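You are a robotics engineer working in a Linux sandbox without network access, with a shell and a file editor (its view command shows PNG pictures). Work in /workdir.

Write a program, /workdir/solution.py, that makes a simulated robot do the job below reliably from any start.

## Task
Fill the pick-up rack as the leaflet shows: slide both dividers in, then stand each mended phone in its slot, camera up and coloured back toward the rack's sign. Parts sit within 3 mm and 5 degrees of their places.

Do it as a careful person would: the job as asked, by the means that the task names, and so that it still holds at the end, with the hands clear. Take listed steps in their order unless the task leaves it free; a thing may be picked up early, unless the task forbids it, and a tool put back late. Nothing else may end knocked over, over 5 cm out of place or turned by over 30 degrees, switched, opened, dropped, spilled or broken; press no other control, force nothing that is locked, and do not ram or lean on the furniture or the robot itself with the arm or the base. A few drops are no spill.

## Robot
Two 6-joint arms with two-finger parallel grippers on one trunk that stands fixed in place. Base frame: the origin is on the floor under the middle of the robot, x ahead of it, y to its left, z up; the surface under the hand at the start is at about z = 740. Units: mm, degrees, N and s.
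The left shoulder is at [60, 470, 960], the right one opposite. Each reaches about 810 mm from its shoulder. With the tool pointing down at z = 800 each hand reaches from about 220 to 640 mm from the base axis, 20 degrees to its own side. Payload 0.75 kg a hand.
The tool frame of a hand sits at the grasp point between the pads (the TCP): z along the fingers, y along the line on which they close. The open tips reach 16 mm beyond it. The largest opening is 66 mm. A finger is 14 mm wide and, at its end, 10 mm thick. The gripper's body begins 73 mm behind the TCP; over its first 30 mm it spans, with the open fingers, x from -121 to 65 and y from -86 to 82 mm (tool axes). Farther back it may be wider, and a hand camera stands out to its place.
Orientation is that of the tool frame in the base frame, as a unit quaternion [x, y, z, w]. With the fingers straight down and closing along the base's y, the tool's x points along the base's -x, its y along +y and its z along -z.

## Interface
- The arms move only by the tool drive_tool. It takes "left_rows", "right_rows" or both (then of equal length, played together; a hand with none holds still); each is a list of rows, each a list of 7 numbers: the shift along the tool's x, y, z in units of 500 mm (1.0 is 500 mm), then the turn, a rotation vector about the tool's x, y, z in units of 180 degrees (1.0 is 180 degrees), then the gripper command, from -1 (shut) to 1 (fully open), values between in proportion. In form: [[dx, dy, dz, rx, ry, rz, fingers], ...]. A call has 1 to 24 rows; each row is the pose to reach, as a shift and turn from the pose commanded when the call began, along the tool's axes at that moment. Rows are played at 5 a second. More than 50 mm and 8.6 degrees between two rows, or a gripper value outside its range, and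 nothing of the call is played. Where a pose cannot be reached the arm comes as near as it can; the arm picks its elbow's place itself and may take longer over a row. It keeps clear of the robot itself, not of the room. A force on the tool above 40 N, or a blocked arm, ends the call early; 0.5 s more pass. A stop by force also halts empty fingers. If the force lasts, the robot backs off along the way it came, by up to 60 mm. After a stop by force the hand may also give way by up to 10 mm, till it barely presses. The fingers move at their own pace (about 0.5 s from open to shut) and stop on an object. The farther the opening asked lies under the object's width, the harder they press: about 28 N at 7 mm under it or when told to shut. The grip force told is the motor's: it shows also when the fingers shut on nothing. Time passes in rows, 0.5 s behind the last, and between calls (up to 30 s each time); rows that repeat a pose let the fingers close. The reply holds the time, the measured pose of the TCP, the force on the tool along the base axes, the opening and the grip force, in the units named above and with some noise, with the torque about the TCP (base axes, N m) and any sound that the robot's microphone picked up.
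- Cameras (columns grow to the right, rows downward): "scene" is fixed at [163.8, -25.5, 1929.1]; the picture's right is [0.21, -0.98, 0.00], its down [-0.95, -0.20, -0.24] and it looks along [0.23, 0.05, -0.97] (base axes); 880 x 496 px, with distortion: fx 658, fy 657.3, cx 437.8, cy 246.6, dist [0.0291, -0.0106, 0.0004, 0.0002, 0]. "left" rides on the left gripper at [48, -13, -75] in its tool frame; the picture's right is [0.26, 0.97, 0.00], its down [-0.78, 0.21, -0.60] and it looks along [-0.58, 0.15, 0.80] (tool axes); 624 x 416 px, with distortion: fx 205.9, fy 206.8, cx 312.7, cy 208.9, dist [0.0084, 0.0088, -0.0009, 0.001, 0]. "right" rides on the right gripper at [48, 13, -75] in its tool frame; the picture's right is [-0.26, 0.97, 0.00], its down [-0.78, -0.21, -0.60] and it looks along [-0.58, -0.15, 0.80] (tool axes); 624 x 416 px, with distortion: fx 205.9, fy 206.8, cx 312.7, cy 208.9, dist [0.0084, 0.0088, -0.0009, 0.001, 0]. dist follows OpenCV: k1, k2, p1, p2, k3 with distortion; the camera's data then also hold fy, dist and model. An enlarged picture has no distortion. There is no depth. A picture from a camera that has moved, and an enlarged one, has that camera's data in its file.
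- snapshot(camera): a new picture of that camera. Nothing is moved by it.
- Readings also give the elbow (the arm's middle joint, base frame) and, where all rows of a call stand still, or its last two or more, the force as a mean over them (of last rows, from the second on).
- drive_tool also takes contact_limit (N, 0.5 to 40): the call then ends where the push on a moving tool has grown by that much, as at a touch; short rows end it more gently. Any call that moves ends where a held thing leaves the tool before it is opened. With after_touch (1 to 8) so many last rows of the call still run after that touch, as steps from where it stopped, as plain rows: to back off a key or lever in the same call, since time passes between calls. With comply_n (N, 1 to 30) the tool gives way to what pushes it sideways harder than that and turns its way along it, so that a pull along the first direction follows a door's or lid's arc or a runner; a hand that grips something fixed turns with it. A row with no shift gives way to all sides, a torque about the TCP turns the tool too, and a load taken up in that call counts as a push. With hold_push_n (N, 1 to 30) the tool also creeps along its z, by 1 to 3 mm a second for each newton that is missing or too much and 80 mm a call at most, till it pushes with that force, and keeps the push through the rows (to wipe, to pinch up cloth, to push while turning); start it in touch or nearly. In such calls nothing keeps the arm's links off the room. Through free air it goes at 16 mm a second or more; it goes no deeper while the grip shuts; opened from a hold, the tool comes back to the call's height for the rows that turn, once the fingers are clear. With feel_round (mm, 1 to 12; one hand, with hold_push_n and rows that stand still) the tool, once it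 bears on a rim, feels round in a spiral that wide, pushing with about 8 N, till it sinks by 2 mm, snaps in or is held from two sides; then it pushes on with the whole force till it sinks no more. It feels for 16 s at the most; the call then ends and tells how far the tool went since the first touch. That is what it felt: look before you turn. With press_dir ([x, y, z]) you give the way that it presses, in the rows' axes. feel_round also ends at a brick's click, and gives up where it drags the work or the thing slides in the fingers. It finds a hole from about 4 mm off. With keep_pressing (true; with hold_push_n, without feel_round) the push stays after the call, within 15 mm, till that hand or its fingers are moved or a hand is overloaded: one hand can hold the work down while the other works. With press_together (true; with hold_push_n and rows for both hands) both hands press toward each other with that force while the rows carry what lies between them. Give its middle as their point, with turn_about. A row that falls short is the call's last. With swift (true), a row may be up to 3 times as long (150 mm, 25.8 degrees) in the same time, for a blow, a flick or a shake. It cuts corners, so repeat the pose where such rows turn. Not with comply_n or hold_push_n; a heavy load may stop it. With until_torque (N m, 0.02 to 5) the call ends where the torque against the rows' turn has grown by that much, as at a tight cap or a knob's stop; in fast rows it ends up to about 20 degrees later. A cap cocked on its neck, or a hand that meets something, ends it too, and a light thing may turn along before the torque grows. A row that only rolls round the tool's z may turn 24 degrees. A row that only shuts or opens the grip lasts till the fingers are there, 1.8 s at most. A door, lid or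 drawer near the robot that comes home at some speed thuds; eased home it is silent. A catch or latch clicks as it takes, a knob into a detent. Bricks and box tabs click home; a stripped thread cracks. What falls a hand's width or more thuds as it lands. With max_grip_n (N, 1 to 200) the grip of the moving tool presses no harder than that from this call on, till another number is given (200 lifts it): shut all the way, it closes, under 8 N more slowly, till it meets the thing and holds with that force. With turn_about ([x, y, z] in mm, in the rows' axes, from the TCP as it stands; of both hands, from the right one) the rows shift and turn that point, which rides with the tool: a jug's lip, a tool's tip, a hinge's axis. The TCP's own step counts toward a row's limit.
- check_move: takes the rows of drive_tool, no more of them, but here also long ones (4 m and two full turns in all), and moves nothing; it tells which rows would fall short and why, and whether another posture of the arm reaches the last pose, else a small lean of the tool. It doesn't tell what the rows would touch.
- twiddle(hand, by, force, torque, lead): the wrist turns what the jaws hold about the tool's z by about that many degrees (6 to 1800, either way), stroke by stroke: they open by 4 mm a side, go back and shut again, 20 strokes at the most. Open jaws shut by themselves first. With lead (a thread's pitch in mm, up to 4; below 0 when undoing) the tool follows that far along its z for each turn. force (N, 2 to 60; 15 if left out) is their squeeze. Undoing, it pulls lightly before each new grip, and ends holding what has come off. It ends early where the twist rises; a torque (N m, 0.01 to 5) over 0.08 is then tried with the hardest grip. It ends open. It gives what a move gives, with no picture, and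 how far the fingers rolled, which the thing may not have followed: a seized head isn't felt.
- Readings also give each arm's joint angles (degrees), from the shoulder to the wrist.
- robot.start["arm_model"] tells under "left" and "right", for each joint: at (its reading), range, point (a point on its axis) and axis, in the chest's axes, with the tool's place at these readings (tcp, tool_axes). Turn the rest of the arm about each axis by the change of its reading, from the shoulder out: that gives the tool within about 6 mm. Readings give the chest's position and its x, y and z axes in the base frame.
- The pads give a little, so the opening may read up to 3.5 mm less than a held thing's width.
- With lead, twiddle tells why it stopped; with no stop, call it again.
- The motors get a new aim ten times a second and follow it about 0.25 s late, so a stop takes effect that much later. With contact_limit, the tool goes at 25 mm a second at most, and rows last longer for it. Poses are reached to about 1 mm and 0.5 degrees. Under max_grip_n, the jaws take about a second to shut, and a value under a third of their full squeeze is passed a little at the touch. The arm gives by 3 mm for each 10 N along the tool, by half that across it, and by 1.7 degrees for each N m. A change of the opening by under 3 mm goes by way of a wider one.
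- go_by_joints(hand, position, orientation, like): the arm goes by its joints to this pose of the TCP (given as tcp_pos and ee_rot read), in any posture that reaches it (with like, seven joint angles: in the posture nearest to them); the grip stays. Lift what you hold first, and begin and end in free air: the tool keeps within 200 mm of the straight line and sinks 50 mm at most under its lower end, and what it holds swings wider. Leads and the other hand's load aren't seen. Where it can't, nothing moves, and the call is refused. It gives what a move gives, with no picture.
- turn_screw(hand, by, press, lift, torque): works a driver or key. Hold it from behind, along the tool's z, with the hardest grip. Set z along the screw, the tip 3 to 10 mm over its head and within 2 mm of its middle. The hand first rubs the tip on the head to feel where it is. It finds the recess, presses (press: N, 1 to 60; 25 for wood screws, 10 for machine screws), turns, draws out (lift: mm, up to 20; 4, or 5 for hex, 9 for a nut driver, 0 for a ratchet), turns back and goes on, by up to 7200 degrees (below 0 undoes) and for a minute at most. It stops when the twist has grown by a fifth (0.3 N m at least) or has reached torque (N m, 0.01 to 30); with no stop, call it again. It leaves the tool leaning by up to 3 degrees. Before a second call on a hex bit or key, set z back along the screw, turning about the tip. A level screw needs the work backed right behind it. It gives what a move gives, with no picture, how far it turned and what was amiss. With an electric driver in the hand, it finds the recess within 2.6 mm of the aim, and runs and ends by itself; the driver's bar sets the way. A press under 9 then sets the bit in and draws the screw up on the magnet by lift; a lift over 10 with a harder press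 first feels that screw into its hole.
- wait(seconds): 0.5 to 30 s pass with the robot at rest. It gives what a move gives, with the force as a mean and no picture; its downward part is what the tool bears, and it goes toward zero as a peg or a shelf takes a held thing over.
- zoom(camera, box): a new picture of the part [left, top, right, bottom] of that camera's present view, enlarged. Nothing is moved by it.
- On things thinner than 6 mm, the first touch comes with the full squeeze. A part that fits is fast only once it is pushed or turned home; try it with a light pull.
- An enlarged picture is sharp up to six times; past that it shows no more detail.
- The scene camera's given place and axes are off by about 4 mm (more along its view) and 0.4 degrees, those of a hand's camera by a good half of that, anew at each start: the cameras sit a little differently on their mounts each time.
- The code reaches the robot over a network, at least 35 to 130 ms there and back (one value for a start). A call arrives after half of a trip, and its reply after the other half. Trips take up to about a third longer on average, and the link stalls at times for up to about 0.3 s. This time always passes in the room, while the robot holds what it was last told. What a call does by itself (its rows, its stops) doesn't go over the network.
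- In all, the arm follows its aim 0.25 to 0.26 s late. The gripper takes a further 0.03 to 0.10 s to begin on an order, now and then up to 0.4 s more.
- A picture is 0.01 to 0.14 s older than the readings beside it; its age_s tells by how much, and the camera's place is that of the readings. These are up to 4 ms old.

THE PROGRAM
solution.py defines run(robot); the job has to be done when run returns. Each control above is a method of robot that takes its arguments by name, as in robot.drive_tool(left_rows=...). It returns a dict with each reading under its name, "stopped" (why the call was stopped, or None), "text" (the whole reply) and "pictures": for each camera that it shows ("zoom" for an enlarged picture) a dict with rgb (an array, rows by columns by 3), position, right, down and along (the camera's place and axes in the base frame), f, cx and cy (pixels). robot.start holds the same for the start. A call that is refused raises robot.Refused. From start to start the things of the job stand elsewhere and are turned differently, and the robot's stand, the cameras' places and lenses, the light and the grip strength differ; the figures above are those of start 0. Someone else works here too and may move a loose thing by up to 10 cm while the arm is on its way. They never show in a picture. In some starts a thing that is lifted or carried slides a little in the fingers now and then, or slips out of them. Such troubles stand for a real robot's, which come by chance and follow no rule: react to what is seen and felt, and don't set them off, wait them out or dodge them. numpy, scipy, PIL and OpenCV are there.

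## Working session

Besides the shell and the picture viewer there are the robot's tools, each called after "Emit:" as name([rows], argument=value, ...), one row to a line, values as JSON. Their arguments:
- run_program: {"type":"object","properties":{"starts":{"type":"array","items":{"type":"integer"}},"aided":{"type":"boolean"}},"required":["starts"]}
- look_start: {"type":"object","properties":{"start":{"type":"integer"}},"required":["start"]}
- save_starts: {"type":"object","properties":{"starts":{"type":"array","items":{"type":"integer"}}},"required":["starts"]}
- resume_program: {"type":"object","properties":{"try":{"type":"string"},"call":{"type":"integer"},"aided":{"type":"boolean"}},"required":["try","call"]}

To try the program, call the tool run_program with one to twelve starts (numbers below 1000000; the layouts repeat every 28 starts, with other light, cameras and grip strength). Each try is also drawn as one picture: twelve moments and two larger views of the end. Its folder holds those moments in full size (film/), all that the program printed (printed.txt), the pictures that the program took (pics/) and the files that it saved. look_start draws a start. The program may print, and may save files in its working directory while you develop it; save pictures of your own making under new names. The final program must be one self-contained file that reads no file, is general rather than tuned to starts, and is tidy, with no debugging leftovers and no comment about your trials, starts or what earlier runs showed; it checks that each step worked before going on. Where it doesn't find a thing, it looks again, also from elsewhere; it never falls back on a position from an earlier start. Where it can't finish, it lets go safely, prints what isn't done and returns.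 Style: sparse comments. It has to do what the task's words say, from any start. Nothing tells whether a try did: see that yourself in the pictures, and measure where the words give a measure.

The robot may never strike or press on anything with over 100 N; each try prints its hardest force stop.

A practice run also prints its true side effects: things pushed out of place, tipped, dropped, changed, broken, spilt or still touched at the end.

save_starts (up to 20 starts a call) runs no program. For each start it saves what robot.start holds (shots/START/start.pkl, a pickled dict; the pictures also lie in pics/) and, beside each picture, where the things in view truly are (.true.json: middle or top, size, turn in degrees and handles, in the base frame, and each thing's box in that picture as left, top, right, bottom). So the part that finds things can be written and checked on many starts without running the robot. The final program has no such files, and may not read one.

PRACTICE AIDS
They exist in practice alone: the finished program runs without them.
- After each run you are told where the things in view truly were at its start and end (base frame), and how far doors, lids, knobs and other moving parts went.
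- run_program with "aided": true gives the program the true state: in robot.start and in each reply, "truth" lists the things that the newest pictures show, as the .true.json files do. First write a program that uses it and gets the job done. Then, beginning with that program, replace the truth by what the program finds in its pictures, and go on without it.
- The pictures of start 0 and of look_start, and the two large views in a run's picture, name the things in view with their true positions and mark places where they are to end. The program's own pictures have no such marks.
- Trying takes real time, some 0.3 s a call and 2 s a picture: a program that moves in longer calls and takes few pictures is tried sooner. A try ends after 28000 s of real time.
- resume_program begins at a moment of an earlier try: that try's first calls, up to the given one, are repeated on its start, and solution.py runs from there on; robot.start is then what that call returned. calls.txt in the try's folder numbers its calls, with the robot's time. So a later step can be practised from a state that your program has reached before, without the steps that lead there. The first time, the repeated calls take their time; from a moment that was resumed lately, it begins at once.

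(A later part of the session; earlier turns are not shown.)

```bash
cd /workdir/dev; mkdir -p old/v8; cp p[0-9]_*.py old/v8/; wc -l p[0-9]_*.py; cat p8_bench.py
```

```text
   153 p1_geom.py
    57 p2_things.py
    76 p3_arm.py
   321 p4_vision.py
    93 p5_scene.py
   285 p6_control.py
   197 p7_plan.py
   267 p8_bench.py
   786 p9_job.py
  2235 total


# ---------------------------------------------------------------- what stands where

PRINTER = Solid([box(-53, 53, -58, 58, 0, 74)])
STAND = Solid([box(-7, 7, -37, 37, -4, 16)])
PLATFORM = box(-300, 215, -750, 750, 0, 850)
ROUGH, FAIR, FINE = np.array([[4, 4, 5, 7, 7, 4], [2, 2, 5, 6, 6, 1.5], [1, 1, 1, 1.5, 1.5, 0.7]], float)
AT_REST, FLAT = np.array([[1, 1, 0.3, 0.05, 0.05, 0.4], [2, 2, 2, 0.4, 0.4, 1.5]])
MAT, CLUTTER = TABLE + 11, TABLE + 21
NUDGED, STANDING, UPRIGHT = np.array([[8, 8, 1, 1, 1, 4], [4, 5, 3, 0.3, 2.5, 2], [4, 4, 5, 0.7, 1.4, 2.4]])
AROUND = np.vstack([lattice(box(*sides, 0, 0), 4) for sides in (
    (-37, 37, -70, -70), (-37, 37, 70, 70), (-37, -37, -70, 70), (37, 37, -70, 70))])


def laid_flat(T):
    return pose(rot(np.degrees(np.cross(T[:3, 2], [0, 0, np.sign(T[2, 2])]))) @ T[:3, :3], T[:3, 3])


class Thing:
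    def __init__(self, name, solid, colour, place=None):
        self.name, self.solid, self.colour, self.place = name, solid, colour, place
        self.pose = self.doubt = self.home = self.seat = None
        self.misses, self.end, self.checked, self.sought = [], 0.0, False, False
        self.block = box(*np.c_[solid.points.min(0), solid.points.max(0)].ravel())
        self.hull_points = lattice(self.block, 20)
        if solid is not PHONE:
            self.block = solid.points[ConvexHull(solid.points).vertices]

    def expect(self, T, doubt=FINE):
        self.pose, self.doubt = T, doubt

    def points(self):
        return apply(self.pose, self.block)

    def weigh_ends(self, evidence):
        """Adds to the evidence that a phone's lenses lie at its +y end, and turns its frame if they do not."""
        turn = pose(rz(180 * (self.end + evidence < 0)))
        self.pose, self.end = self.pose @ turn, abs(self.end + evidence)
        return turn

    def error(self):
        """How far it stands from its place, in mm and degrees."""
        middle = shift(*self.block.mean(0))
        return apart(self.seat @ middle, self.place @ middle)

    def in_place(self, distance=3.0, angle=5.0):
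        return self.checked and self.error()[0] < distance and self.error()[1] < angle


class Bench:
    def __init__(self, rig):
        self.rig, self.calibration = rig, rig.calibration
        self.rack = Thing("rack", RACK, "rack")
        self.dividers = [Thing(f"{which} divider", DIVIDER, "divider", shift(x, 0, GROOVE_FLOOR))
                         for which, x in (("left", -GROOVE_X), ("right", GROOVE_X))]
        self.rows = [[Thing(f"{colour} phone", PHONE, colour, pose(rx(90), (x, y, floor + 62.5)))
                      for colour, x in zip(colours, SLOT_X)]
                     for colours, y, floor in zip(LEAFLET, SLOT_Y, SLOT_FLOORS)]
        self.phones = sum(self.rows, [])
        self.things = [self.rack] + self.phones + self.dividers
        self.fixtures, self.edge, self.ground = [], AREA[0, :2], MAT

    def holder(self, thing):
        return next((arm for arm in self.rig.arms.values() if arm.load is thing), None)

    def resting(self, *but):
        return [t for t in self.things if t.pose is not None and t not in but and not self.holder(t)]

    def riders(self, thing):
        return [t for t in self.things if thing is self.rack and t.seat is not None]

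    def extent(self, thing):
        return np.vstack([apply(t.pose, t.hull_points) for t in [thing] + self.riders(thing)])

    def world(self, arms=(), but=(), floor=TABLE + 40):
        """Everything in the way, these arms included. The floor covers small clutter."""
        pieces = [box(200, 1100, -900, 1200, 0, floor), PLATFORM] + self.fixtures
        for thing in self.resting(*but):
            if thing is self.rack and floor <= TABLE:
                pieces += [apply(thing.pose, piece) for piece in RACK.corners]
            elif thing.points()[:, 2].max() > floor:
                pieces.append(thing.points())
        for arm in arms:
            pieces += arm_pieces(arm)
            if arm.load and arm.load not in but:
                pieces.append(apply(arm.load_pose(), arm.load.block))
        return Solid(pieces)

    def zoom(self, camera, points, margin=12):
        """An enlarged picture in which the arms are known to hide things."""
        view = self.rig.zoom(camera, points, margin)
        for arm in self.rig.arms.values():
            if arm.side != camera:
                view.blockers.append((Solid(arm_pieces(arm)), inv(view.T)))
        return view

    def fit(self, thing, view, T, root):
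        M, own = inv(view.T) @ T, view.blockers
        u = view.project(apply(T, thing.block))
        view.blockers = list(own)
        for other in self.things:
            where = T @ other.seat if other in self.riders(thing) else other.pose
            if self.holder(other):
                where = self.holder(other).load_pose()
            if other is not thing and where is not None:
                v = view.project(apply(where, other.block))
                if (v.max(0) > u.min(0)).all() and (v.min(0) < u.max(0)).all():
                    view.blockers.append((other.solid, inv(view.T) @ where))
        if thing.solid is DIVIDER and thing.seat is None and not self.holder(thing):
            view.blockers.append((STAND, M))
        fit = fit_rack(view, M, root) if thing is self.rack else \
            fit_outline(view, thing.solid, M, root, COLOURS[thing.colour])
        colour = 0.0
        if thing.solid is DIVIDER or thing.solid is PHONE and not shows_screen(fit.M):
            colour = unlike(tone(view.colour_of(thing.solid, fit.M)), tone(COLOURS[thing.colour]))
        view.blockers = own
        return fit._replace(quality=fit.quality / max(1, colour / (4 if self.holder(thing) or thing.seat is not None else 2.2)))

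    def measure(self, thing, view):
        """Fits a thing at rest near where it is believed to be, and failing that a little way off or lying level."""
        T = levelled(thing.pose) if thing is self.rack else thing.pose
        doubts = (np.eye(4), thing.doubt), (inv(T) @ view.T, self.calibration.doubt(view))
        fit = self.fit(thing, view, T, spread(*doubts))
        guesses = [(T, spread(*doubts, (np.eye(4), NUDGED * ([1, 1, 0, 0, 0, 1] if thing is self.rack else 1))))]
        if thing.solid is PHONE and thing.seat is None and not self.holder(thing):
            guesses.insert(0, (laid_flat(T), spread((np.eye(4), [3, 3, 4, 0.5, 0.5, 2]), doubts[1])))
        for guess in guesses:
            if fit.quality < (0.62 if thing is self.rack else 0.76):
                other = self.fit(thing, view, *guess)
                fit = other if other.quality > max(fit.quality + 0.07, 0.6) else fit
        return fit

    def note(self, thing, view, fit):
        thing.pose = view.T @ fit.M
        if thing is self.rack or thing.seat is not None:
            self.rack.expect(thing.pose if thing is self.rack else thing.pose @ inv(thing.seat), AT_REST)
            for each in self.riders(self.rack):
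                each.pose = self.rack.pose @ each.seat
        elif thing.solid is DIVIDER:
            # In its stand a divider's foot is level.
            level = pose(rx(-np.degrees(np.arcsin(thing.pose[2, 1]))))
            thing.pose = thing.pose @ shift(z=80) @ level @ shift(z=-80)
            thing.doubt = STANDING * (1 if view.camera == "scene" else 0.5)
        elif view.camera != "scene":
            thing.doubt = FINE
        else:
            # From afar a phone's height and tilt hardly show. With bare table all round it, it lies flat.
            flat = (self.ground_under(apply(thing.pose, AROUND)) == TABLE).mean() > 0.95
            ray = thing.pose[:3, 3] - view.T[:3, 3]
            thing.pose[:3, 3] = view.T[:3, 3] + ray * ((TABLE + 4 if flat else LEVEL - 2) - view.T[2, 3]) / ray[2]
            if flat:
                thing.expect(laid_flat(thing.pose), FLAT)

    def from_above(self, thing):
        view = self.zoom("scene", self.extent(thing), 10)
        fit = self.measure(thing, view)
        if fit.quality < 0.48:
            raise Trouble(f"the {thing.name} is not where it was")
        return view, fit

    def free(self, top, *but):
        """Where on the table no other known thing shows."""
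        taken = np.zeros(top.seen.shape, np.float32)
        for points in self.fixtures + [t.points() for t in self.resting(*but)]:
            taken += top.shape(points)
        return (cv2.dilate(taken, np.ones((3, 3))) == 0) & top.seen

    def on_table(self, top, margin=0):
        return (top.points[..., :2] > self.edge - margin).all(2)

    def survey_ground(self, top):
        """How high things may stand on the table, judged by colour: not at all on green, and little on dark grey."""
        a, b, light = np.moveaxis(top.tones, -1, 0)
        bare = top.seen & (a < -0.1) & (abs(b) < 0.3) | ~self.on_table(top)
        other = top.seen & ~bare & ((np.hypot(a, b) > 0.13) | (light > 5.15))
        other = cv2.morphologyEx(np.uint8(other), cv2.MORPH_OPEN, np.ones((4, 4)))
        self.ground = np.where(bare, TABLE, np.where(other, CLUTTER, np.where(top.seen, MAT, self.ground)))

    def ground_under(self, points, reach=0):
        ground = maximum_filter(self.ground, 2 * round(reach / CELL) + 1)
        cells = np.clip(np.rint((points[..., :2] - AREA[0, :2]) / CELL).astype(int), 0, np.array(ground.shape) - 1)
        return ground[cells[..., 0], cells[..., 1]]

    def survey_table(self, top):
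        """Finds the table's edges and the leaflets that lean at its back."""
        green = top.likeness("table") > 0.4
        self.edge = top.points[np.argmax(green.sum(1) > 60), np.argmax(green.sum(0) > 25), :2]
        self.survey_ground(top)
        paper = (top.likeness("white") > 0.3) & self.on_table(top, -10) & self.free(top)
        count, labels = cv2.connectedComponents(paper.astype(np.uint8))
        for P in (top.points[labels == k, :2] for k in range(1, count)):
            if P[:, 0].max() > 760 and np.ptp(P[:, 1]) > 140:
                P = P[P[:, 0] < P[:, 0].min() + 90]
                P = np.c_[P[ConvexHull(P).vertices], np.full(len(ConvexHull(P).vertices), TABLE)]
                self.fixtures.append(np.vstack([P, P + [110, 0, 280], P + [250, 0, 0]]))

    def survey_printer(self, top):
        likeness = np.maximum(top.likeness("printer"), 0.5 * top.likeness("white")) * self.free(top)
        score, T = top.match(likeness * self.on_table(top), PRINTER.points, [shift(z=TABLE)], 1)[0]
        if score > 0.22:
            fit = fit_outline(top.view, PRINTER, inv(top.view.T) @ T, np.diag([9, 9, 0.1, 0.1, 0.1, 4]),
                              COLOURS["printer"])
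            self.fixtures.append(apply(top.view.T @ fit.M, PRINTER.points * 1.04) if fit.quality > 0.5 else
                                 apply(T, PRINTER.points * 1.12))

    def find(self, thing, top, face_down=False):
        """Searches the table for a thing and checks the likely places in enlarged pictures."""
        riders, phone = self.riders(thing), thing.solid is PHONE
        height = {RACK: TABLE, PHONE: LEVEL, DIVIDER: TABLE + 4}[thing.solid]
        colours = ["screen"] if face_down else [t.colour for t in [thing] + riders]
        points = np.vstack([thing.block] + [apply(t.seat, t.block) for t in riders])
        likeness = top.likeness(*colours) * self.free(top, thing, *riders)
        likeness *= self.on_table(top, 75 if thing is self.rack else 15)
        if thing.solid is DIVIDER:
            likeness = cv2.dilate(likeness, np.ones((3, 3)))
        best = 0.45 if riders else 0.5, None, None
        span = 360 if riders or thing.solid is DIVIDER else 180
        for score, T in top.match(likeness, points, stances(height, 8, span, ry(180 * face_down)), 4):
            if score < 0.05 or best[0] > (0.58 if thing is self.rack else 0.72):
                break
            view = self.zoom(top.view.camera, apply(T, points), 10)
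            close = TopView(view)
            T = close.match(close.likeness(*colours) * self.free(close, thing, *riders), points,
                            [pose(rz(a) @ T[:3, :3], (0, 0, height)) for a in range(-12, 13, 3)], 1, T[:2, 3])[0][1]
            for flip in (0,) if phone else (0, 180):
                fit = self.fit(thing, view, T @ pose(rz(flip)), np.diag(ROUGH if phone else UPRIGHT))
                merit = fit.quality * (plainness(view, fit.M) ** 0.5 if phone else 1)
                best = max(best, (merit, view, fit), key=lambda b: b[0])
        _, view, fit = best
        if view is None:
            return False
        thing.doubt, thing.end = FAIR, 0.0
        self.note(thing, view, fit)
        if phone:
            thing.weigh_ends(camera_end(view, fit.M))
        return True

    def overview(self, camera="scene"):
        return TopView(self.zoom(camera, lattice(AREA, 60), 0))

    def survey_rack(self):
        """Measures the rack from above, where it was or wherever it is now. Returns the picture, if it is seen."""
        for search in False, True:
            if self.find(self.rack, self.overview()) if search else self.rack.pose is not None:
                view = self.zoom("scene", self.extent(self.rack), 10)
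                fit = self.measure(self.rack, view)
                if fit.quality > 0.55:
                    self.note(self.rack, view, fit)
                    return view
        return None

    def survey(self):
        """Finds the rack and all that lies loose, from the scene camera. What an arm hides is taken to stay put."""
        if not self.fixtures:
            self.rig.gain = self.rig.gain * self.overview().white_balance()
        top = self.overview()
        loose = [t for t in self.phones + self.dividers if t.seat is None and not self.holder(t)]
        loose = [t for t in loose if t.pose is None or not top.view.hidden(apply(inv(top.view.T), t.points())).any()]
        for thing in loose:
            thing.expect(None)
        self.fixtures = []
        self.survey_rack()
        self.survey_table(top)
        for thing in loose:
            self.find(thing, top)
        self.survey_printer(top)
```

```bash
cd /workdir/dev; cat p2_things.py; cat p5_scene.py
```

```text
# ---------------------------------------------------------------- the things

TABLE = 740.0
LEAFLET = (("white", "blue", "orange"), ("green", "pink", "black"), ("red", "yellow", "purple"))
COLOURS = {
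    "white": (227, 222, 210), "blue": (66, 108, 198), "orange": (250, 148, 72),
    "green": (72, 150, 90), "pink": (220, 150, 175), "black": (56, 55, 54),
    "red": (202, 55, 61), "yellow": (246, 224, 76), "purple": (118, 74, 168),
    "divider": (128, 84, 52), "finger": (30, 30, 30), "rack": (190, 186, 118), "table": (95, 130, 104),
    "printer": (64, 71, 72), "screen": (35, 35, 37),
}
SLOT_X, SLOT_Y, GROOVE_X = (-83.4, 0.0, 83.4), (40.0, 0.0, -40.0), 41.7
STEPS, SLOT_FLOORS, GROOVE_FLOOR = (93.0, 82.2, 64.3, 46.3), (44.0, 26.0, 8.0), 8.0


def levelled(T):
    """The pose on the table that is nearest to this pose of the rack."""
    return pose(rz(heading(T)), [*apply(T, [0, 0, 50])[:2], TABLE])


def rack_solid():
    """Origin on the table under its middle; y points from the sign to the back."""
    foot, wide = 3.5, 58.3
    end = [(-wide, foot), (-wide, 50.1), (40.1, 97), (wide, 97), (wide, foot)]
    pieces = [prism(end, -129, -122.7), prism(end, 122.7, 129), box(-128, 128, -57, 57, foot, 8),
              box(-128, 128, -wide + 0.01, -54.9, foot, STEPS[3] - 2.7),
              box(-128, 128, 54.9, wide - 0.01, foot, STEPS[0] - 2.7)]
    for a, b in (-122.7, -44), (-39.4, 39.4), (44, 122.7):
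        for (c, d), top in zip(((46.1, wide), (6.1, 33.9), (-33.9, -6.1), (-wide, -46.1)), STEPS):
            pieces.append(np.vstack([box(a, b, c, d, foot, top - 2.7),
                                     box(a + 1.25, b - 1.25, c + 2.25, d - 2.25, top - 1, top)]))
    return Solid(pieces)


def phone_solid(wide=29.4, long=62.5, thick=3.5, radius=8.8):
    """Origin in its middle; y points to the camera end, z out of the coloured back."""
    arc = np.radians(np.linspace(0, 90, 5))
    return Solid([np.array([(sx * (wide + radius * (np.cos(a) - 1)), sy * (long + radius * (np.sin(a) - 1)), z)
                            for a in arc for sx in (-1, 1) for sy in (-1, 1) for z in (-thick, thick)])])


def divider_solid(low=56.6, knee=24.0, long=52.5, high=104.0):
    """Origin in the middle of its foot; y points to the high end."""
    outline = [(-long, 0), (-long, low), (knee, high), (long - 6, high), (long, high - 6), (long, 0)]
    return Solid([prism(outline, -1.5, 1.5)])


def fingers_solid(opening, grow=0.0, tip=(-1.5, 8.45, 0, 2, 16.2), root=(-22.3, 20.9, 5.45, 27.9, -45)):
    levels = [tip[:4] + (tip[4] + grow,), root, root[:4] + (-70,)]
    return Solid([np.array([(x, side * (opening / 2 + y), z) for x0, x1, y0, y1, z in levels
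                            for x in (x0 - grow, x1 + grow) for y in (y0 - grow, y1 + grow)]) for side in (-1, 1)])


RACK, PHONE, DIVIDER = rack_solid(), phone_solid(), divider_solid()
WALL, WALL_PLACE = Solid([box(-122, 122, -6.1, 6.1, -11, 0)]), shift(0, 52.2, STEPS[0])


# ---------------------------------------------------------------- searching the table

AREA = box(200, 830, -640, 640, TABLE, TABLE)
CELL, LEVEL = 2.5, TABLE + 15


class TopView:
    """A picture laid flat on the table; rows run along x and columns along y."""

    def __init__(self, view):
        self.view, self.corner = view, AREA[0, :2]
        cells = np.indices(((AREA[-1] - AREA[0])[:2] / CELL).astype(int)).transpose(1, 2, 0)
        self.points = np.dstack([self.corner + cells * CELL, np.full(cells.shape[:2], LEVEL)])
        P = apply(inv(view.T), self.points)
        u = view.pixels(P)
        self.seen = view.inside(u, 0) & (P[..., 2] > 0) & ~view.hidden(P)
        self.image = view.sample(u, cv2.GaussianBlur(view.image, (0, 0), 0.6))
        self.tones = tone(self.image)

    def white_balance(self):
        """The gains that give the table its usual colour."""
        green = self.seen & (self.tones[..., 0] < -0.08) & (abs(self.tones[..., 1]) < 0.35)
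        return (COLOURS["table"] / np.median(self.image[green], 0)).astype(np.float32)

    def likeness(self, *names):
        far = np.min([unlike(self.tones, tone(COLOURS[name]), 1.2 if name == "white" else 0.45) for name in names], 0)
        return np.where(self.seen, 1 / (1 + (far / 0.9) ** 2), 0)

    def cells(self, points):
        eye = self.view.T[:3, 3]
        flat = eye + (points - eye) * ((LEVEL - eye[2]) / (points[..., 2:] - eye[2]))
        return (flat[..., :2] - self.corner) / CELL

    def shape(self, points, size=None, origin=(0, 0)):
        hull = cv2.convexHull(np.rint((self.cells(points) - origin)[:, ::-1] * 16).astype(np.int32))
        mask = np.zeros(size or self.seen.shape, np.uint8)
        return cv2.fillConvexPoly(mask, hull, 255, cv2.LINE_AA, 4).astype(np.float32) / 255

    def match(self, likeness, points, stances, count, near=None):
        """Poses at which the outline of these points is filled with a colour that its surroundings lack."""
        middle = np.array([480.0, -150.0]) if near is None else near
        centre, low = (middle - self.corner) / CELL, np.zeros(2, int)
        reach = int(abs(self.cells(apply(shift(*middle) @ np.array(stances), points)) - centre).max()) + 5
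        if near is not None:
            low = np.maximum(centre - reach - 10, 0).astype(int)
            likeness = likeness[low[0]:low[0] + 2 * reach + 20, low[1]:low[1] + 2 * reach + 20]
        size = [next_fast_len(n + reach, True) for n in likeness.shape]
        spectrum = rfft2(np.float32(likeness), size)
        scores = []
        for stance in stances:
            inner = self.shape(apply(shift(*middle) @ stance, points), (2 * reach + 1,) * 2, centre - reach)
            ring = cv2.dilate(inner, cv2.getStructuringElement(cv2.MORPH_ELLIPSE, (7, 7))) - inner
            kernel = rfft2((inner / inner.sum() - ring / ring.sum())[::-1, ::-1], size)
            scores.append(irfft2(spectrum * kernel, size)[reach:, reach:][:likeness.shape[0], :likeness.shape[1]])
        best, which = np.max(scores, 0), np.argmax(scores, 0)
        if near is not None:
            best[np.hypot(*(np.indices(best.shape).T + low - centre).T) > 8] = -1
        found = []
        for _ in range(count):
            at = np.unravel_index(best.argmax(), best.shape)
            found.append((best[at], shift(*(self.corner + (low + at) * CELL)) @ stances[which[at]]))
            outline = self.shape(apply(found[-1][1], points), best.shape, low)
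            best[cv2.dilate(outline, np.ones((13, 13))) > 0] = -1
        return found


def stances(height, step, span=360, R=np.eye(3)):
    return [pose(rz(yaw) @ R, (0, 0, height)) for yaw in np.arange(0, span, step)]


def face_of(view, M):
    """The face that a phone shows, at two pixels to the mm, with its y down the rows."""
    y, x = np.mgrid[-60:60.1:0.5, -27:27.1:0.5]
    P = apply(M, np.dstack([x, y, np.full(x.shape, 3.9 * np.sign(inv(M)[2, 3]))]))
    u = view.pixels(P)
    return view.sample(u), view.inside(u, 0) & ~view.hidden(P)


def camera_end(view, M):
    """Above zero where the lenses and the flash lie at the +y end."""
    face, seen = face_of(view, M)
    seen &= unit(inv(M)[:3, 3])[2] > 0.3
    grey = cv2.GaussianBlur(np.log(face.mean(2) + 25), (0, 0), 1.0)
    marks = np.clip(abs(grey - cv2.GaussianBlur(grey, (0, 0), 5)) - 0.02, 0, 0.25) * seen
    return np.log((marks[-90:-8, 8:66].mean() + 0.001) / (marks[8:90, -66:-8].mean() + 0.001))


def plainness(view, M):
    """Near 1 on the smooth middle of a phone, near 0 on print."""
    grey = np.log(face_of(view, M)[0][80:160, 14:-14].mean(2) + 25)
    return 1 / (1 + (np.mean(abs(cv2.GaussianBlur(grey, (0, 0), 2) - cv2.GaussianBlur(grey, (0, 0), 8))) / 0.02) ** 2)
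```

```bash
cd /workdir/dev; sed -n 1,400p p9_job.py
```

```text
# ---------------------------------------------------------------- the hands' skills

PARK = {"left": pose(rz(45) @ ry(180), (290, 700, 1030)), "right": pose(rz(-45) @ ry(180), (290, -700, 1030))}
CARRY = {"left": [-48, 18, 78, 0, 84], "right": [62, 35, 55, 0, 85]}


def cheapest(costs, fits):
    return next((k for k in np.argsort(costs)[:np.isfinite(costs).sum()] if fits(k)), None)


class Hands:
    def __init__(self, robot):
        self.rig = Rig(robot)
        self.bench = Bench(self.rig)
        self.left, self.right = self.arms = self.rig.left, self.rig.right
        self.rack, self.rng = self.bench.rack, np.random.default_rng(0)

    def other(self, arm):
        return self.left if arm is self.right else self.right

    def go(self, arm, T, floor=TABLE + 40):
        world = self.bench.world([self.other(arm)], floor=floor)
        x, y = self.bench.edge
        over_table = Solid([box(x + 90, 640, y + 120, 480, 0, 1000)])
        for speed in 0.8 if arm.load else 1, 0.5, 0.4, 0.3, 0.3:
            if not self.rig.drive(arm, find_path(world, arm, arm.joints(T), over_table, self.rng), speed):
                return
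            if not arm.stretched():
                break
        raise Trouble(f"the {arm.side} arm was stopped on its way")

    def park(self, arm, floor=TABLE + 40):
        """Out of the way; a load stays over the table."""
        T = arm.tool(np.r_[CARRY[arm.side], arm.q[5]]) if arm.load else PARK[arm.side]
        if apart(arm.tool(), T)[0] > 50:
            self.go(arm, T, floor)

    def go_to_view(self, arm, target, distance, wanted):
        """Takes a camera to a roomy place to see a point from; wanted rates joint angles and camera poses."""
        self.park(self.other(arm))
        turn = Rotation.from_euler("ZYZ", self.rng.uniform([-180, 125, -180], [180, 180, 180], (2000, 3)), True)
        C = np.array([pose(R) for R in turn.as_matrix()]) @ arm.lens
        C[:, :3, 3] = target - C[:, :3, :3] @ unit(np.array([0, -0.46, 1])) * distance
        q, world = arm.joints(C @ inv(arm.lens)), self.bench.world([self.other(arm)])
        best = cheapest(strain(q) + duration(q, arm.q) / 30 + wanted(q, C),
                        lambda k: arm_gap(world, arm, q[k], OPEN) > 45)
        if best is None:
            raise Trouble(f"no place for the {arm.side} camera to look from")
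        self.go(arm, arm.tool(q[best]))

    def look(self, arm, thing, least=0.55):
        """Measures a thing at rest with a hand's camera. The load and the phones in it may hide the rack."""
        here = SimpleNamespace(camera=arm.side, q=arm.q, T=arm.tool() @ arm.lens)
        slack = np.linalg.norm(self.rig.calibration.doubt(here)[3:])
        view = self.bench.zoom(arm.side, self.bench.extent(thing), 14 + 9 * slack)
        fit = self.bench.measure(thing, view)
        if fit.quality >= least:
            self.bench.note(thing, view, fit)
        elif not (thing is self.rack and arm.load and fit.points < 60):
            raise Trouble(f"the {thing.name} is not where it was")
        return view, fit

    def fit_lens(self, arm):
        """The camera's true place on the hand, from how it sees the fingers."""
        fingers = np.vstack([TIPS * [1, 0, 9], TIPS * [1, 1.6, -1]])
        view = self.rig.zoom(arm.side, apply(arm.tool(), fingers))
        view.blockers = []
        return fit_outline(view, fingers_solid(arm.width), inv(arm.mount), np.diag([2] * 3 + [0.05] * 3),
                           COLOURS["finger"])

    def calibrate(self, arm, thing, distance):
        """Looks at one thing from five different postures; the scene camera shows that it stayed put."""
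        lenses, visited, failures, calibration = [], [], 0, self.rig.calibration

        def novelty(q, C):
            if not visited:
                return abs(q[:, 3:] - [0, 80, 0]).sum(1) / 50
            return -np.linalg.norm((q[:, None] - visited) / [20, 20, 30, 30, 15, 80], axis=2).min(1).clip(0, 4)

        above, before = self.bench.from_above(thing)
        calibration.begin(arm, thing, above, before)
        self.bench.note(thing, above, before)
        arm.opening = OPEN
        while len(visited) - failures < 5:
            self.go_to_view(arm, thing.points().mean(0), distance, novelty)
            visited.append(arm.q)
            if len(lenses) < 3:
                lenses.append(self.fit_lens(arm))
                best = max(lenses, key=lambda fit: fit.quality)
                arm.lens = inv(best.M) if best.quality > 0.5 else arm.mount
            try:
                view, fit = self.look(arm, thing, 0.66 - 0.03 * failures)
                calibration.add(arm, view, fit)
                self.bench.note(thing, view, fit)
            except Trouble:
                failures += 1
                if failures > 3:
                    raise
        self.park(arm)
        after = self.bench.from_above(thing)[1]
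        bearings = [unit(apply(fit.M, thing.block).mean(0)) for fit in (before, after)]
        if np.linalg.norm(bearings[0] - bearings[1]) * after.M[2, 3] > 3:
            raise Trouble(f"the {thing.name} has moved")

    def inspect_load(self, arm, free=True):
        """Measures how the load lies in the fingers: as it was seized, slid a little or, in free air, turned far."""
        thing, grasp = arm.load, arm.grasp
        view = self.bench.zoom(arm.side, apply(arm.load_pose(), thing.hull_points), 30)

        def attempt(slide, turn=0):
            G = arm.seized @ PADS @ pose(ry(turn)) @ inv(PADS)
            root = spread((G @ PADS, [1.2 * slide, 0.8, slide, 3.5 if grasp.width > 20 else 0.6, 1.3 * slide, 0.6]))
            fit = self.bench.fit(thing, view, view.T @ inv(arm.lens) @ inv(G), root)
            between_pads = thing.solid.distance((inv(arm.lens @ fit.M) @ PADS)[:3, 3]) < 6
            return fit._replace(quality=fit.quality * between_pads)

        fit = still = attempt(1)
        if still.points < 25 and not free:
            return
        slid = attempt(6)
        if slid.quality > max(still.quality + 0.04, 0.7 * still.quality + 0.25):
            fit = slid
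        if fit.quality < 0.5 and free:
            view = self.bench.zoom(arm.side, apply(arm.tool(), box(-90, 90, -50, 50, -20, 120)))
            turned = max((attempt(7, turn) for turn in range(-80, 81, 20)), key=lambda fit: fit.quality)
            fit = turned if turned.quality > 0.6 else fit
        arm.askew = arm.askew + 1 if fit.quality < 0.35 else 0
        if arm.askew:
            raise Trouble(f"the {thing.name} lies askew in the {arm.side} hand")
        arm.grasp = grasp._replace(G=inv(arm.lens @ fit.M))
        if fit is not still:
            arm.seized = arm.grasp.G
        thing.pose = arm.load_pose()

    def close_on(self, arm, thing, grasp, look):
        """From the standoff: looks again, moves in and shuts the fingers."""
        clear, wide = overlap(thing.solid, grasp), grasp.width > 20
        tips = TIPS * [1, grasp.opening / OPEN, 1]
        self.rig.line(arm, thing.pose @ grasp.G @ shift(z=-clear - 10))
        look()
        T = thing.pose @ grasp.G

        def miss(back, tolerance):
            return abs((apply(shift(z=back) @ inv(T) @ arm.tool(), tips) - tips) / tolerance).max()

        self.rig.settle(arm, T @ shift(z=-clear), lambda: miss(clear, [4, 1.3 if wide else 2.5, 4]),
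                        T @ shift(z=-clear - 12))
        try:
            # A first short step shows whether a fingertip has come down on top of it.
            for back in [clear - 15] * int(clear > 22) + [0]:
                self.rig.settle(arm, T @ shift(z=-back), lambda: miss(back, [6, 2.5, 4 if back else 2]), None,
                                0.25, False, 2)
                if miss(back, [10, 5, np.clip(bite(grasp.G) - 2.8, 2, 5) if wide else 5]) > 1:
                    raise Trouble(f"the fingers do not get round the {thing.name}")
            G = inv(thing.pose) @ arm.tool()
            self.rig.grip(arm, 0, ease=True)
            if not arm.holds(grasp):
                raise Trouble(f"the fingers did not get the {thing.name}")
        except Trouble:
            thing.misses.append(T)
            self.let_go(arm, grasp.opening, clear + 25)
            raise
        arm.load, arm.seized, arm.askew = thing, squared(G), 0
        arm.grasp = grasp._replace(G=arm.seized)
        thing.seat, thing.checked, thing.sought, thing.misses = None, False, False, []
        thing.expect(arm.load_pose())

    def let_go(self, arm, opening, distance):
        arm.load = None
        self.rig.grip(arm, opening)
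        self.rig.line(arm, arm.tool() @ shift(z=-distance), 0.4, free=False)

    def put_back(self, arm):
        """Sets a divider down in its stand and a phone on bare table, as low and as level as the grip allows."""
        thing, G, opening = arm.load, arm.grasp.G, arm.grasp.opening
        if thing.solid is DIVIDER:
            P, cost = thing.home @ np.array([pose(rx(lean)) for lean in range(-40, 41, 4)]), 0
            level = apply(thing.home, thing.block)[:, 2].min()
        else:
            tilts = self.rng.normal(size=(5000, 3)) * [1, 1, 0] * self.rng.choice([1, 12, 35], (5000, 1))
            P = np.array([pose(rz(self.rng.uniform(0, 360)) @ rot(tilt) @ ry(self.rng.choice([0, 180])))
                          for tilt in tilts])
            P[:, :2, 3], level = self.rng.uniform(self.bench.edge + 90, [560, 450], (len(P), 2)), TABLE
            cost = 30 * (self.bench.ground_under(apply(P, thing.hull_points), 15) > TABLE).mean(1)
            cost += 14 * (P[:, 2, 2] < 0) + np.linalg.norm(abs(P[:, :2, 3]) - [430, 200], axis=1) / 50
        lowest = apply(P, np.vstack([thing.block, apply(G, hand_model(round(opening)).solid.points)]))[..., 2].min(1)
        P[:, 2, 3] += level + 2 - lowest
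        q = arm.joints(np.array([P @ G, shift(z=50) @ P @ G, P @ G @ shift(z=-40)]))
        world, load = self.bench.world([self.other(arm)], floor=TABLE - 30), thing if thing.solid is PHONE else None
        best = cheapest(cost + strain(q).max(0) + (P[:, 2, 3] - level) / 2,
                        lambda k: arm_gap(world, arm, q[:, k], opening, arm.grasp, load).min() > (12 if load else 0))
        if best is None:
            raise Trouble(f"no way to lay the {thing.name} down")
        self.go(arm, shift(z=50) @ P[best] @ G)
        self.rig.line(arm, P[best] @ G, 0.2, free=False)
        thing.expect(None)
        self.let_go(arm, opening, 40)

    def drag(self, thing):
        """Presses shut fingertips on a phone that is too far off or hemmed in, and draws it nearer and clear."""
        arm = min(self.arms, key=lambda arm: np.linalg.norm(thing.pose[:3, 3] - SHOULDER[arm.side]))
        world, out = self.bench.world(but=[thing], floor=TABLE - 30), thing.pose[:3, 3] - SHOULDER[arm.side]
        bearing, start = np.degrees(np.arctan2(out[1], out[0])), thing.pose
        moves = np.array([pose(p=-length * rz(bearing + angle)[:, 0])
                          for angle in range(-75, 76, 15) for length in (30, 50)])
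        P = moves @ start
        gaps = np.array([world.distance(apply(start + share * (P - start), thing.hull_points)).min(1)
                         for share in (0, 0.3, 0.6, 1)])
        cost = np.linalg.norm(P[:, :3, 3] - SHOULDER[arm.side], axis=1).clip(620) / 3 + (20 - gaps[-1]).clip(0)
        cost += 20 * (self.bench.ground_under(apply(P, AROUND)) > TABLE).mean(1)
        cost[(gaps[1:].min(0) < np.minimum(gaps[0] - 3, 2)) | (P[:, :2, 3] < self.bench.edge + 50).any(1)] = np.inf
        move = moves[np.argmin(cost + self.rng.uniform(0, 4, len(cost)))]
        thing.misses = []
        options = np.array(list(product((0, 15, -15, 30, -30, 45, -45), (10, 20, 30, 40, 48))))
        T = np.array([pose(rz(bearing) @ ry(180 - tilt), apply(start, [0, y, 0]) + [0, 0, 4]) for y, tilt in options])
        T = T @ shift(-PAD_X - 4, 0, -TIP)
        q = arm.joints(np.array([T, shift(z=50) @ T, move @ T]))
        best = cheapest(strain(q).max(0) + abs(options).sum(1) / 10,
                        lambda k: arm_gap(world, arm, q[:, k], 0).min() > 0)
        if best is None or cost.min() == np.inf:
            raise Trouble(f"the {thing.name} is out of reach")
        self.park(self.other(arm))
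        arm.opening = 0
        self.go(arm, shift(z=50) @ T[best])
        self.look(arm, thing)
        T = shift(*(thing.pose - start)[:3, 3]) @ T[best]
        thing.expect(None)
        try:
            self.rig.line(arm, shift(z=5) @ T, 0.3)
            # Aimed this far below the surface, the soft arm presses with about 10 N.
            self.rig.drive(arm, subdivide(arm.joints(shift(z=-22) @ np.array([T, move @ T])), 1), 0.15, free=False)
        finally:
            self.rig.line(arm, shift(z=55) @ arm.tool(), 0.3, free=False)

    def in_the_air(self):
        """Many poses of a load over the table, and the place that is best for it."""
        P = np.array([pose(R) for R in Rotation.random(3000, self.rng).as_matrix()])
        middle = np.array([self.bench.edge[0] + 200, 0, 880])
        P[:, :3, 3] = middle + self.rng.uniform([-70, -120, 0], [90, 160, 170], (3000, 3))
        return P, middle

    def show(self, arm):
        """Holds a phone's back up to the scene camera to tell which end has the lenses."""
        self.park(self.other(arm))
        thing, P, world = arm.load, self.in_the_air()[0], self.bench.world([self.other(arm)])
        q = arm.joints(P @ arm.grasp.G)
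        eye = unit(self.rig.cameras["scene"].T[:3, 3] - P[:, :3, 3])
        best = cheapest(strain(q) + duration(q, arm.q) / 20 + 15 * (1 - (P[:, :3, 2] * eye).sum(1)),
                        lambda k: arm_gap(world, arm, q[k], OPEN, arm.grasp, thing) > 30)
        if best is None:
            raise Trouble(f"no way to show the {thing.name}")
        self.go(arm, arm.tool(q[best]))
        self.inspect_load(arm)
        thing.expect(arm.load_pose(), ROUGH)
        view, fit = self.bench.from_above(thing)
        turn = thing.weigh_ends(camera_end(view, fit.M))
        arm.seized, arm.grasp = turn @ arm.seized, arm.grasp._replace(G=turn @ arm.grasp.G)
        thing.end += 0.4

    def meeting(self, giver, taker, grasp):
        """A pose of the load over the table that both hands reach with ease, or None."""
        (P, middle), world = self.in_the_air(), self.bench.world()
        for scale in 1, 0.5, 0:
            q = [arm.joints(np.array([P @ G, P @ G @ shift(z=-STANDOFF)]))
                 for arm, G in ((giver, giver.grasp.G), (taker, grasp.G))]
            cost = strain(q[0]).max(0) + strain(q[1]).max(0) + duration(q[0][0], giver.q) / 12
            cost += np.linalg.norm((P[:, :3, 3] - middle) / [70, 150, 50], axis=1)
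            best = np.argsort(cost)[:80]
            gap = np.minimum(arm_gap(world, giver, q[0][:, best], OPEN, giver.grasp, giver.load),
                             arm_gap(world, taker, q[1][:, best], OPEN)).min(0)
            a, b = (bone_points(arm.bones(angles[0, best])) for arm, angles in zip((giver, taker), q))
            gap = np.minimum(gap, np.linalg.norm(a[:, :, None] - b[:, None], axis=3).min((1, 2)) - 2 * BONE)
            cost = cost[best] + np.where(gap > 20, np.clip(50 - gap, 0, 50) / 8, np.inf)
            P = P[best[np.argsort(cost)[:min(10, np.isfinite(cost).sum())]]]
            if not len(P) or not scale:
                return P[0] if len(P) else None
            steps = self.rng.normal(size=(60, 6)) * scale * [25, 25, 25, 10, 10, 10]
            P = np.concatenate([P] + [P @ twist(step) for step in steps])


# ---------------------------------------------------------------- the job


def entry(thing):
    """How far over its seat a thing is just clear of the rack."""
    if thing.solid is DIVIDER:
        return STEPS[0] - GROOVE_FLOOR
    row = SLOT_Y.index(thing.place[1, 3])
    return STEPS[row] - SLOT_FLOORS[row]


def seating(thing, grasps):
    """The tool's poses over a slot and on its way back, in the rack's frame."""
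    seated = thing.place @ np.array([grasp.G for grasp in grasps])
    return np.array([shift(z=z) @ seated for z in (0, entry(thing), entry(thing) + 25)] + [seated @ shift(z=-35)])


def crowding(world, T, grasp, least=-1.5):
    gap = hand_gap(world, T, grasp.width + 8, 4).min()
    return max(7 - gap, 0) + 5 * max(2 - gap, 0) if gap > least else np.inf


class Job(Hands):
    drawn = False

    def final_costs(self, thing, grasps, least=-1.5):
        """What it costs the right hand to seat a thing with each of these grasps."""
        world, T = self.bench.world(but=[thing], floor=TABLE), self.rack.pose @ seating(thing, grasps)
        cost = strain(self.right.joints(T)).max(0)
        for k in np.flatnonzero(np.isfinite(cost)):
            cost[k] += crowding(world, T[:, k], grasps[k], least)
        return cost

    def rack_costs(self, poses):
        """How hard the awkward slots are to fill, for each of these poses of the empty rack."""
        pieces, total = list(RACK.corners), 0
        for thing in sum(self.steps(), []):
            grasps = DIVIDER_GRASPS if thing.solid is DIVIDER else FINALS
            T, world = seating(thing, grasps), Solid(pieces)
            cost = np.array([grasp.cost + crowding(world, T[:, k], grasp) for k, grasp in enumerate(grasps)])
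            T, cost = T[:, cost < 40], cost[cost < 40]
            total += (cost + strain(self.right.joints(poses[:, None, None] @ T)).max(1)).min(1).clip(8, 120) - 8
            pieces.append(apply(thing.place, thing.block))
        return total

    def handier_pose(self):
        """A pose close by for the empty rack, if its slots are much easier to reach there."""
        steps = [(x, y, turn) for x, y, turn in product(*[range(-36, 37, 12)] * 2, range(-18, 19, 6))
                 if np.hypot(x, y) < 37]
        steps = np.array(sorted(steps, key=np.linalg.norm))
        P = np.array([shift(x, y) @ self.rack.pose @ pose(rz(turn)) for x, y, turn in steps])
        world = self.bench.world(but=[self.rack] + self.bench.riders(self.rack), floor=TABLE - 30)
        points = apply(P, self.rack.hull_points)
        gap, inset = world.distance(points).min(1), (points[..., :2] - self.bench.edge).min((1, 2))
        cost = self.rack_costs(P) + np.linalg.norm(steps, axis=1) / 12
        cost[(gap < min(gap[0], 15)) | (inset < min(inset[0], 0))] = np.inf
        return P[cost.argmin()] if cost.min() < cost[0] - 12 else None

    def draw_rack_near(self):
        """Slides the rack by the top of its back wall: once at most, and only while it holds no phone."""
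        if self.drawn or any(phone.seat is not None for phone in self.bench.phones):
            return
        goal = self.handier_pose()
        if goal is None:
            return
        arm, wall = self.right, Thing("rack's back wall", WALL, "rack")
        ends = np.array([self.rack.pose, goal]) @ WALL_PLACE
        T = ends[:, None] @ np.array([grasp.G for grasp in WALL_GRASPS])
        q, world = arm.joints(np.vstack([T, T @ shift(z=-STANDOFF)])), self.bench.world(but=[self.rack])
        best = cheapest(strain(q).max(0) + abs(q[1] - q[0]).max(1) / 10 + [grasp.cost for grasp in WALL_GRASPS],
                        lambda k: arm_gap(world, arm, q[::2, k], 30).min() > 10)
        if best is None:
            return

        def look():
            self.look(arm, self.rack, 0.45)
            wall.expect(self.rack.pose @ WALL_PLACE)

        grasp = WALL_GRASPS[best]
        self.park(self.left)
        arm.opening = grasp.opening
        self.go(arm, T[0, best] @ shift(z=-STANDOFF))
        look()
        self.close_on(arm, wall, grasp, look)
        self.drawn = True
        try:
            self.rig.line(arm, shift(z=1) @ pose(rz(heading(goal) - heading(self.rack.pose)), goal[:3, 3])
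                          @ shift(*-self.rack.pose[:3, 3]) @ arm.tool(), 0.15, free=False)
        finally:
            self.rack.pose = levelled(arm.tool() @ inv(arm.grasp.G) @ inv(WALL_PLACE))
            self.let_go(arm, grasp.opening, 60)
        self.recover()

    def ground_costs(self, T, bites):
        """For picking poses: the hand's body must clear the ground, and a fingertip may land on a mat's block."""
        body, heels = apply(T, hand_model(OPEN).body), apply(T, HEELS)
        room = (body[..., 2] - self.bench.ground_under(body, 8)).min(1)
        blocked = (np.minimum(self.bench.ground_under(heels), MAT) - heels[..., 2]).max(1).clip(0)
        return np.where(room > 0, (8 - room).clip(0) / 1.5, np.inf) + 2 * (5.5 - bites + blocked).clip(0, 4)

    def choose_grasp(self, thing, keep=None):
        """The arm and grasp that make for the easiest way from where a thing lies to its place."""
        divider = thing.solid is DIVIDER
        grasps = DIVIDER_GRASPS if divider else top_grasps(thing.pose)
        to_go = None if divider else costs_to_go(self.final_costs(thing, FINALS))
        G = np.array([grasp.G for grasp in grasps]).reshape(-1, 4, 4)
        T, options = thing.pose @ G, []
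        own = np.array([grasp.cost for grasp in grasps])
        own += self.final_costs(thing, grasps) if divider else self.ground_costs(T, bite(G))
        for arm in [self.right] if divider else self.arms:
            q = arm.joints(np.array([T, T @ shift(z=-STANDOFF)]))
            cost = strain(q).max(0) + own + (0 if divider else (to_go[arm.side] + TAKE_COSTS).min())
            for miss in thing.misses:
                cost += 6 * np.exp(-np.linalg.norm((T - miss)[:, :3, 2:] * [60, 1], axis=(1, 2)) / 15)
            if keep:
                cost += np.minimum(abs(q[0] - keep[1]).max(1) / 6, 6) if arm is keep[0] else 6
            options += [(cost[k], arm, grasps[k], q[:, k]) for k in np.flatnonzero(np.isfinite(cost))]
        world, best = self.bench.world(but=[thing], floor=TABLE - 30), (np.inf, None, None)
```

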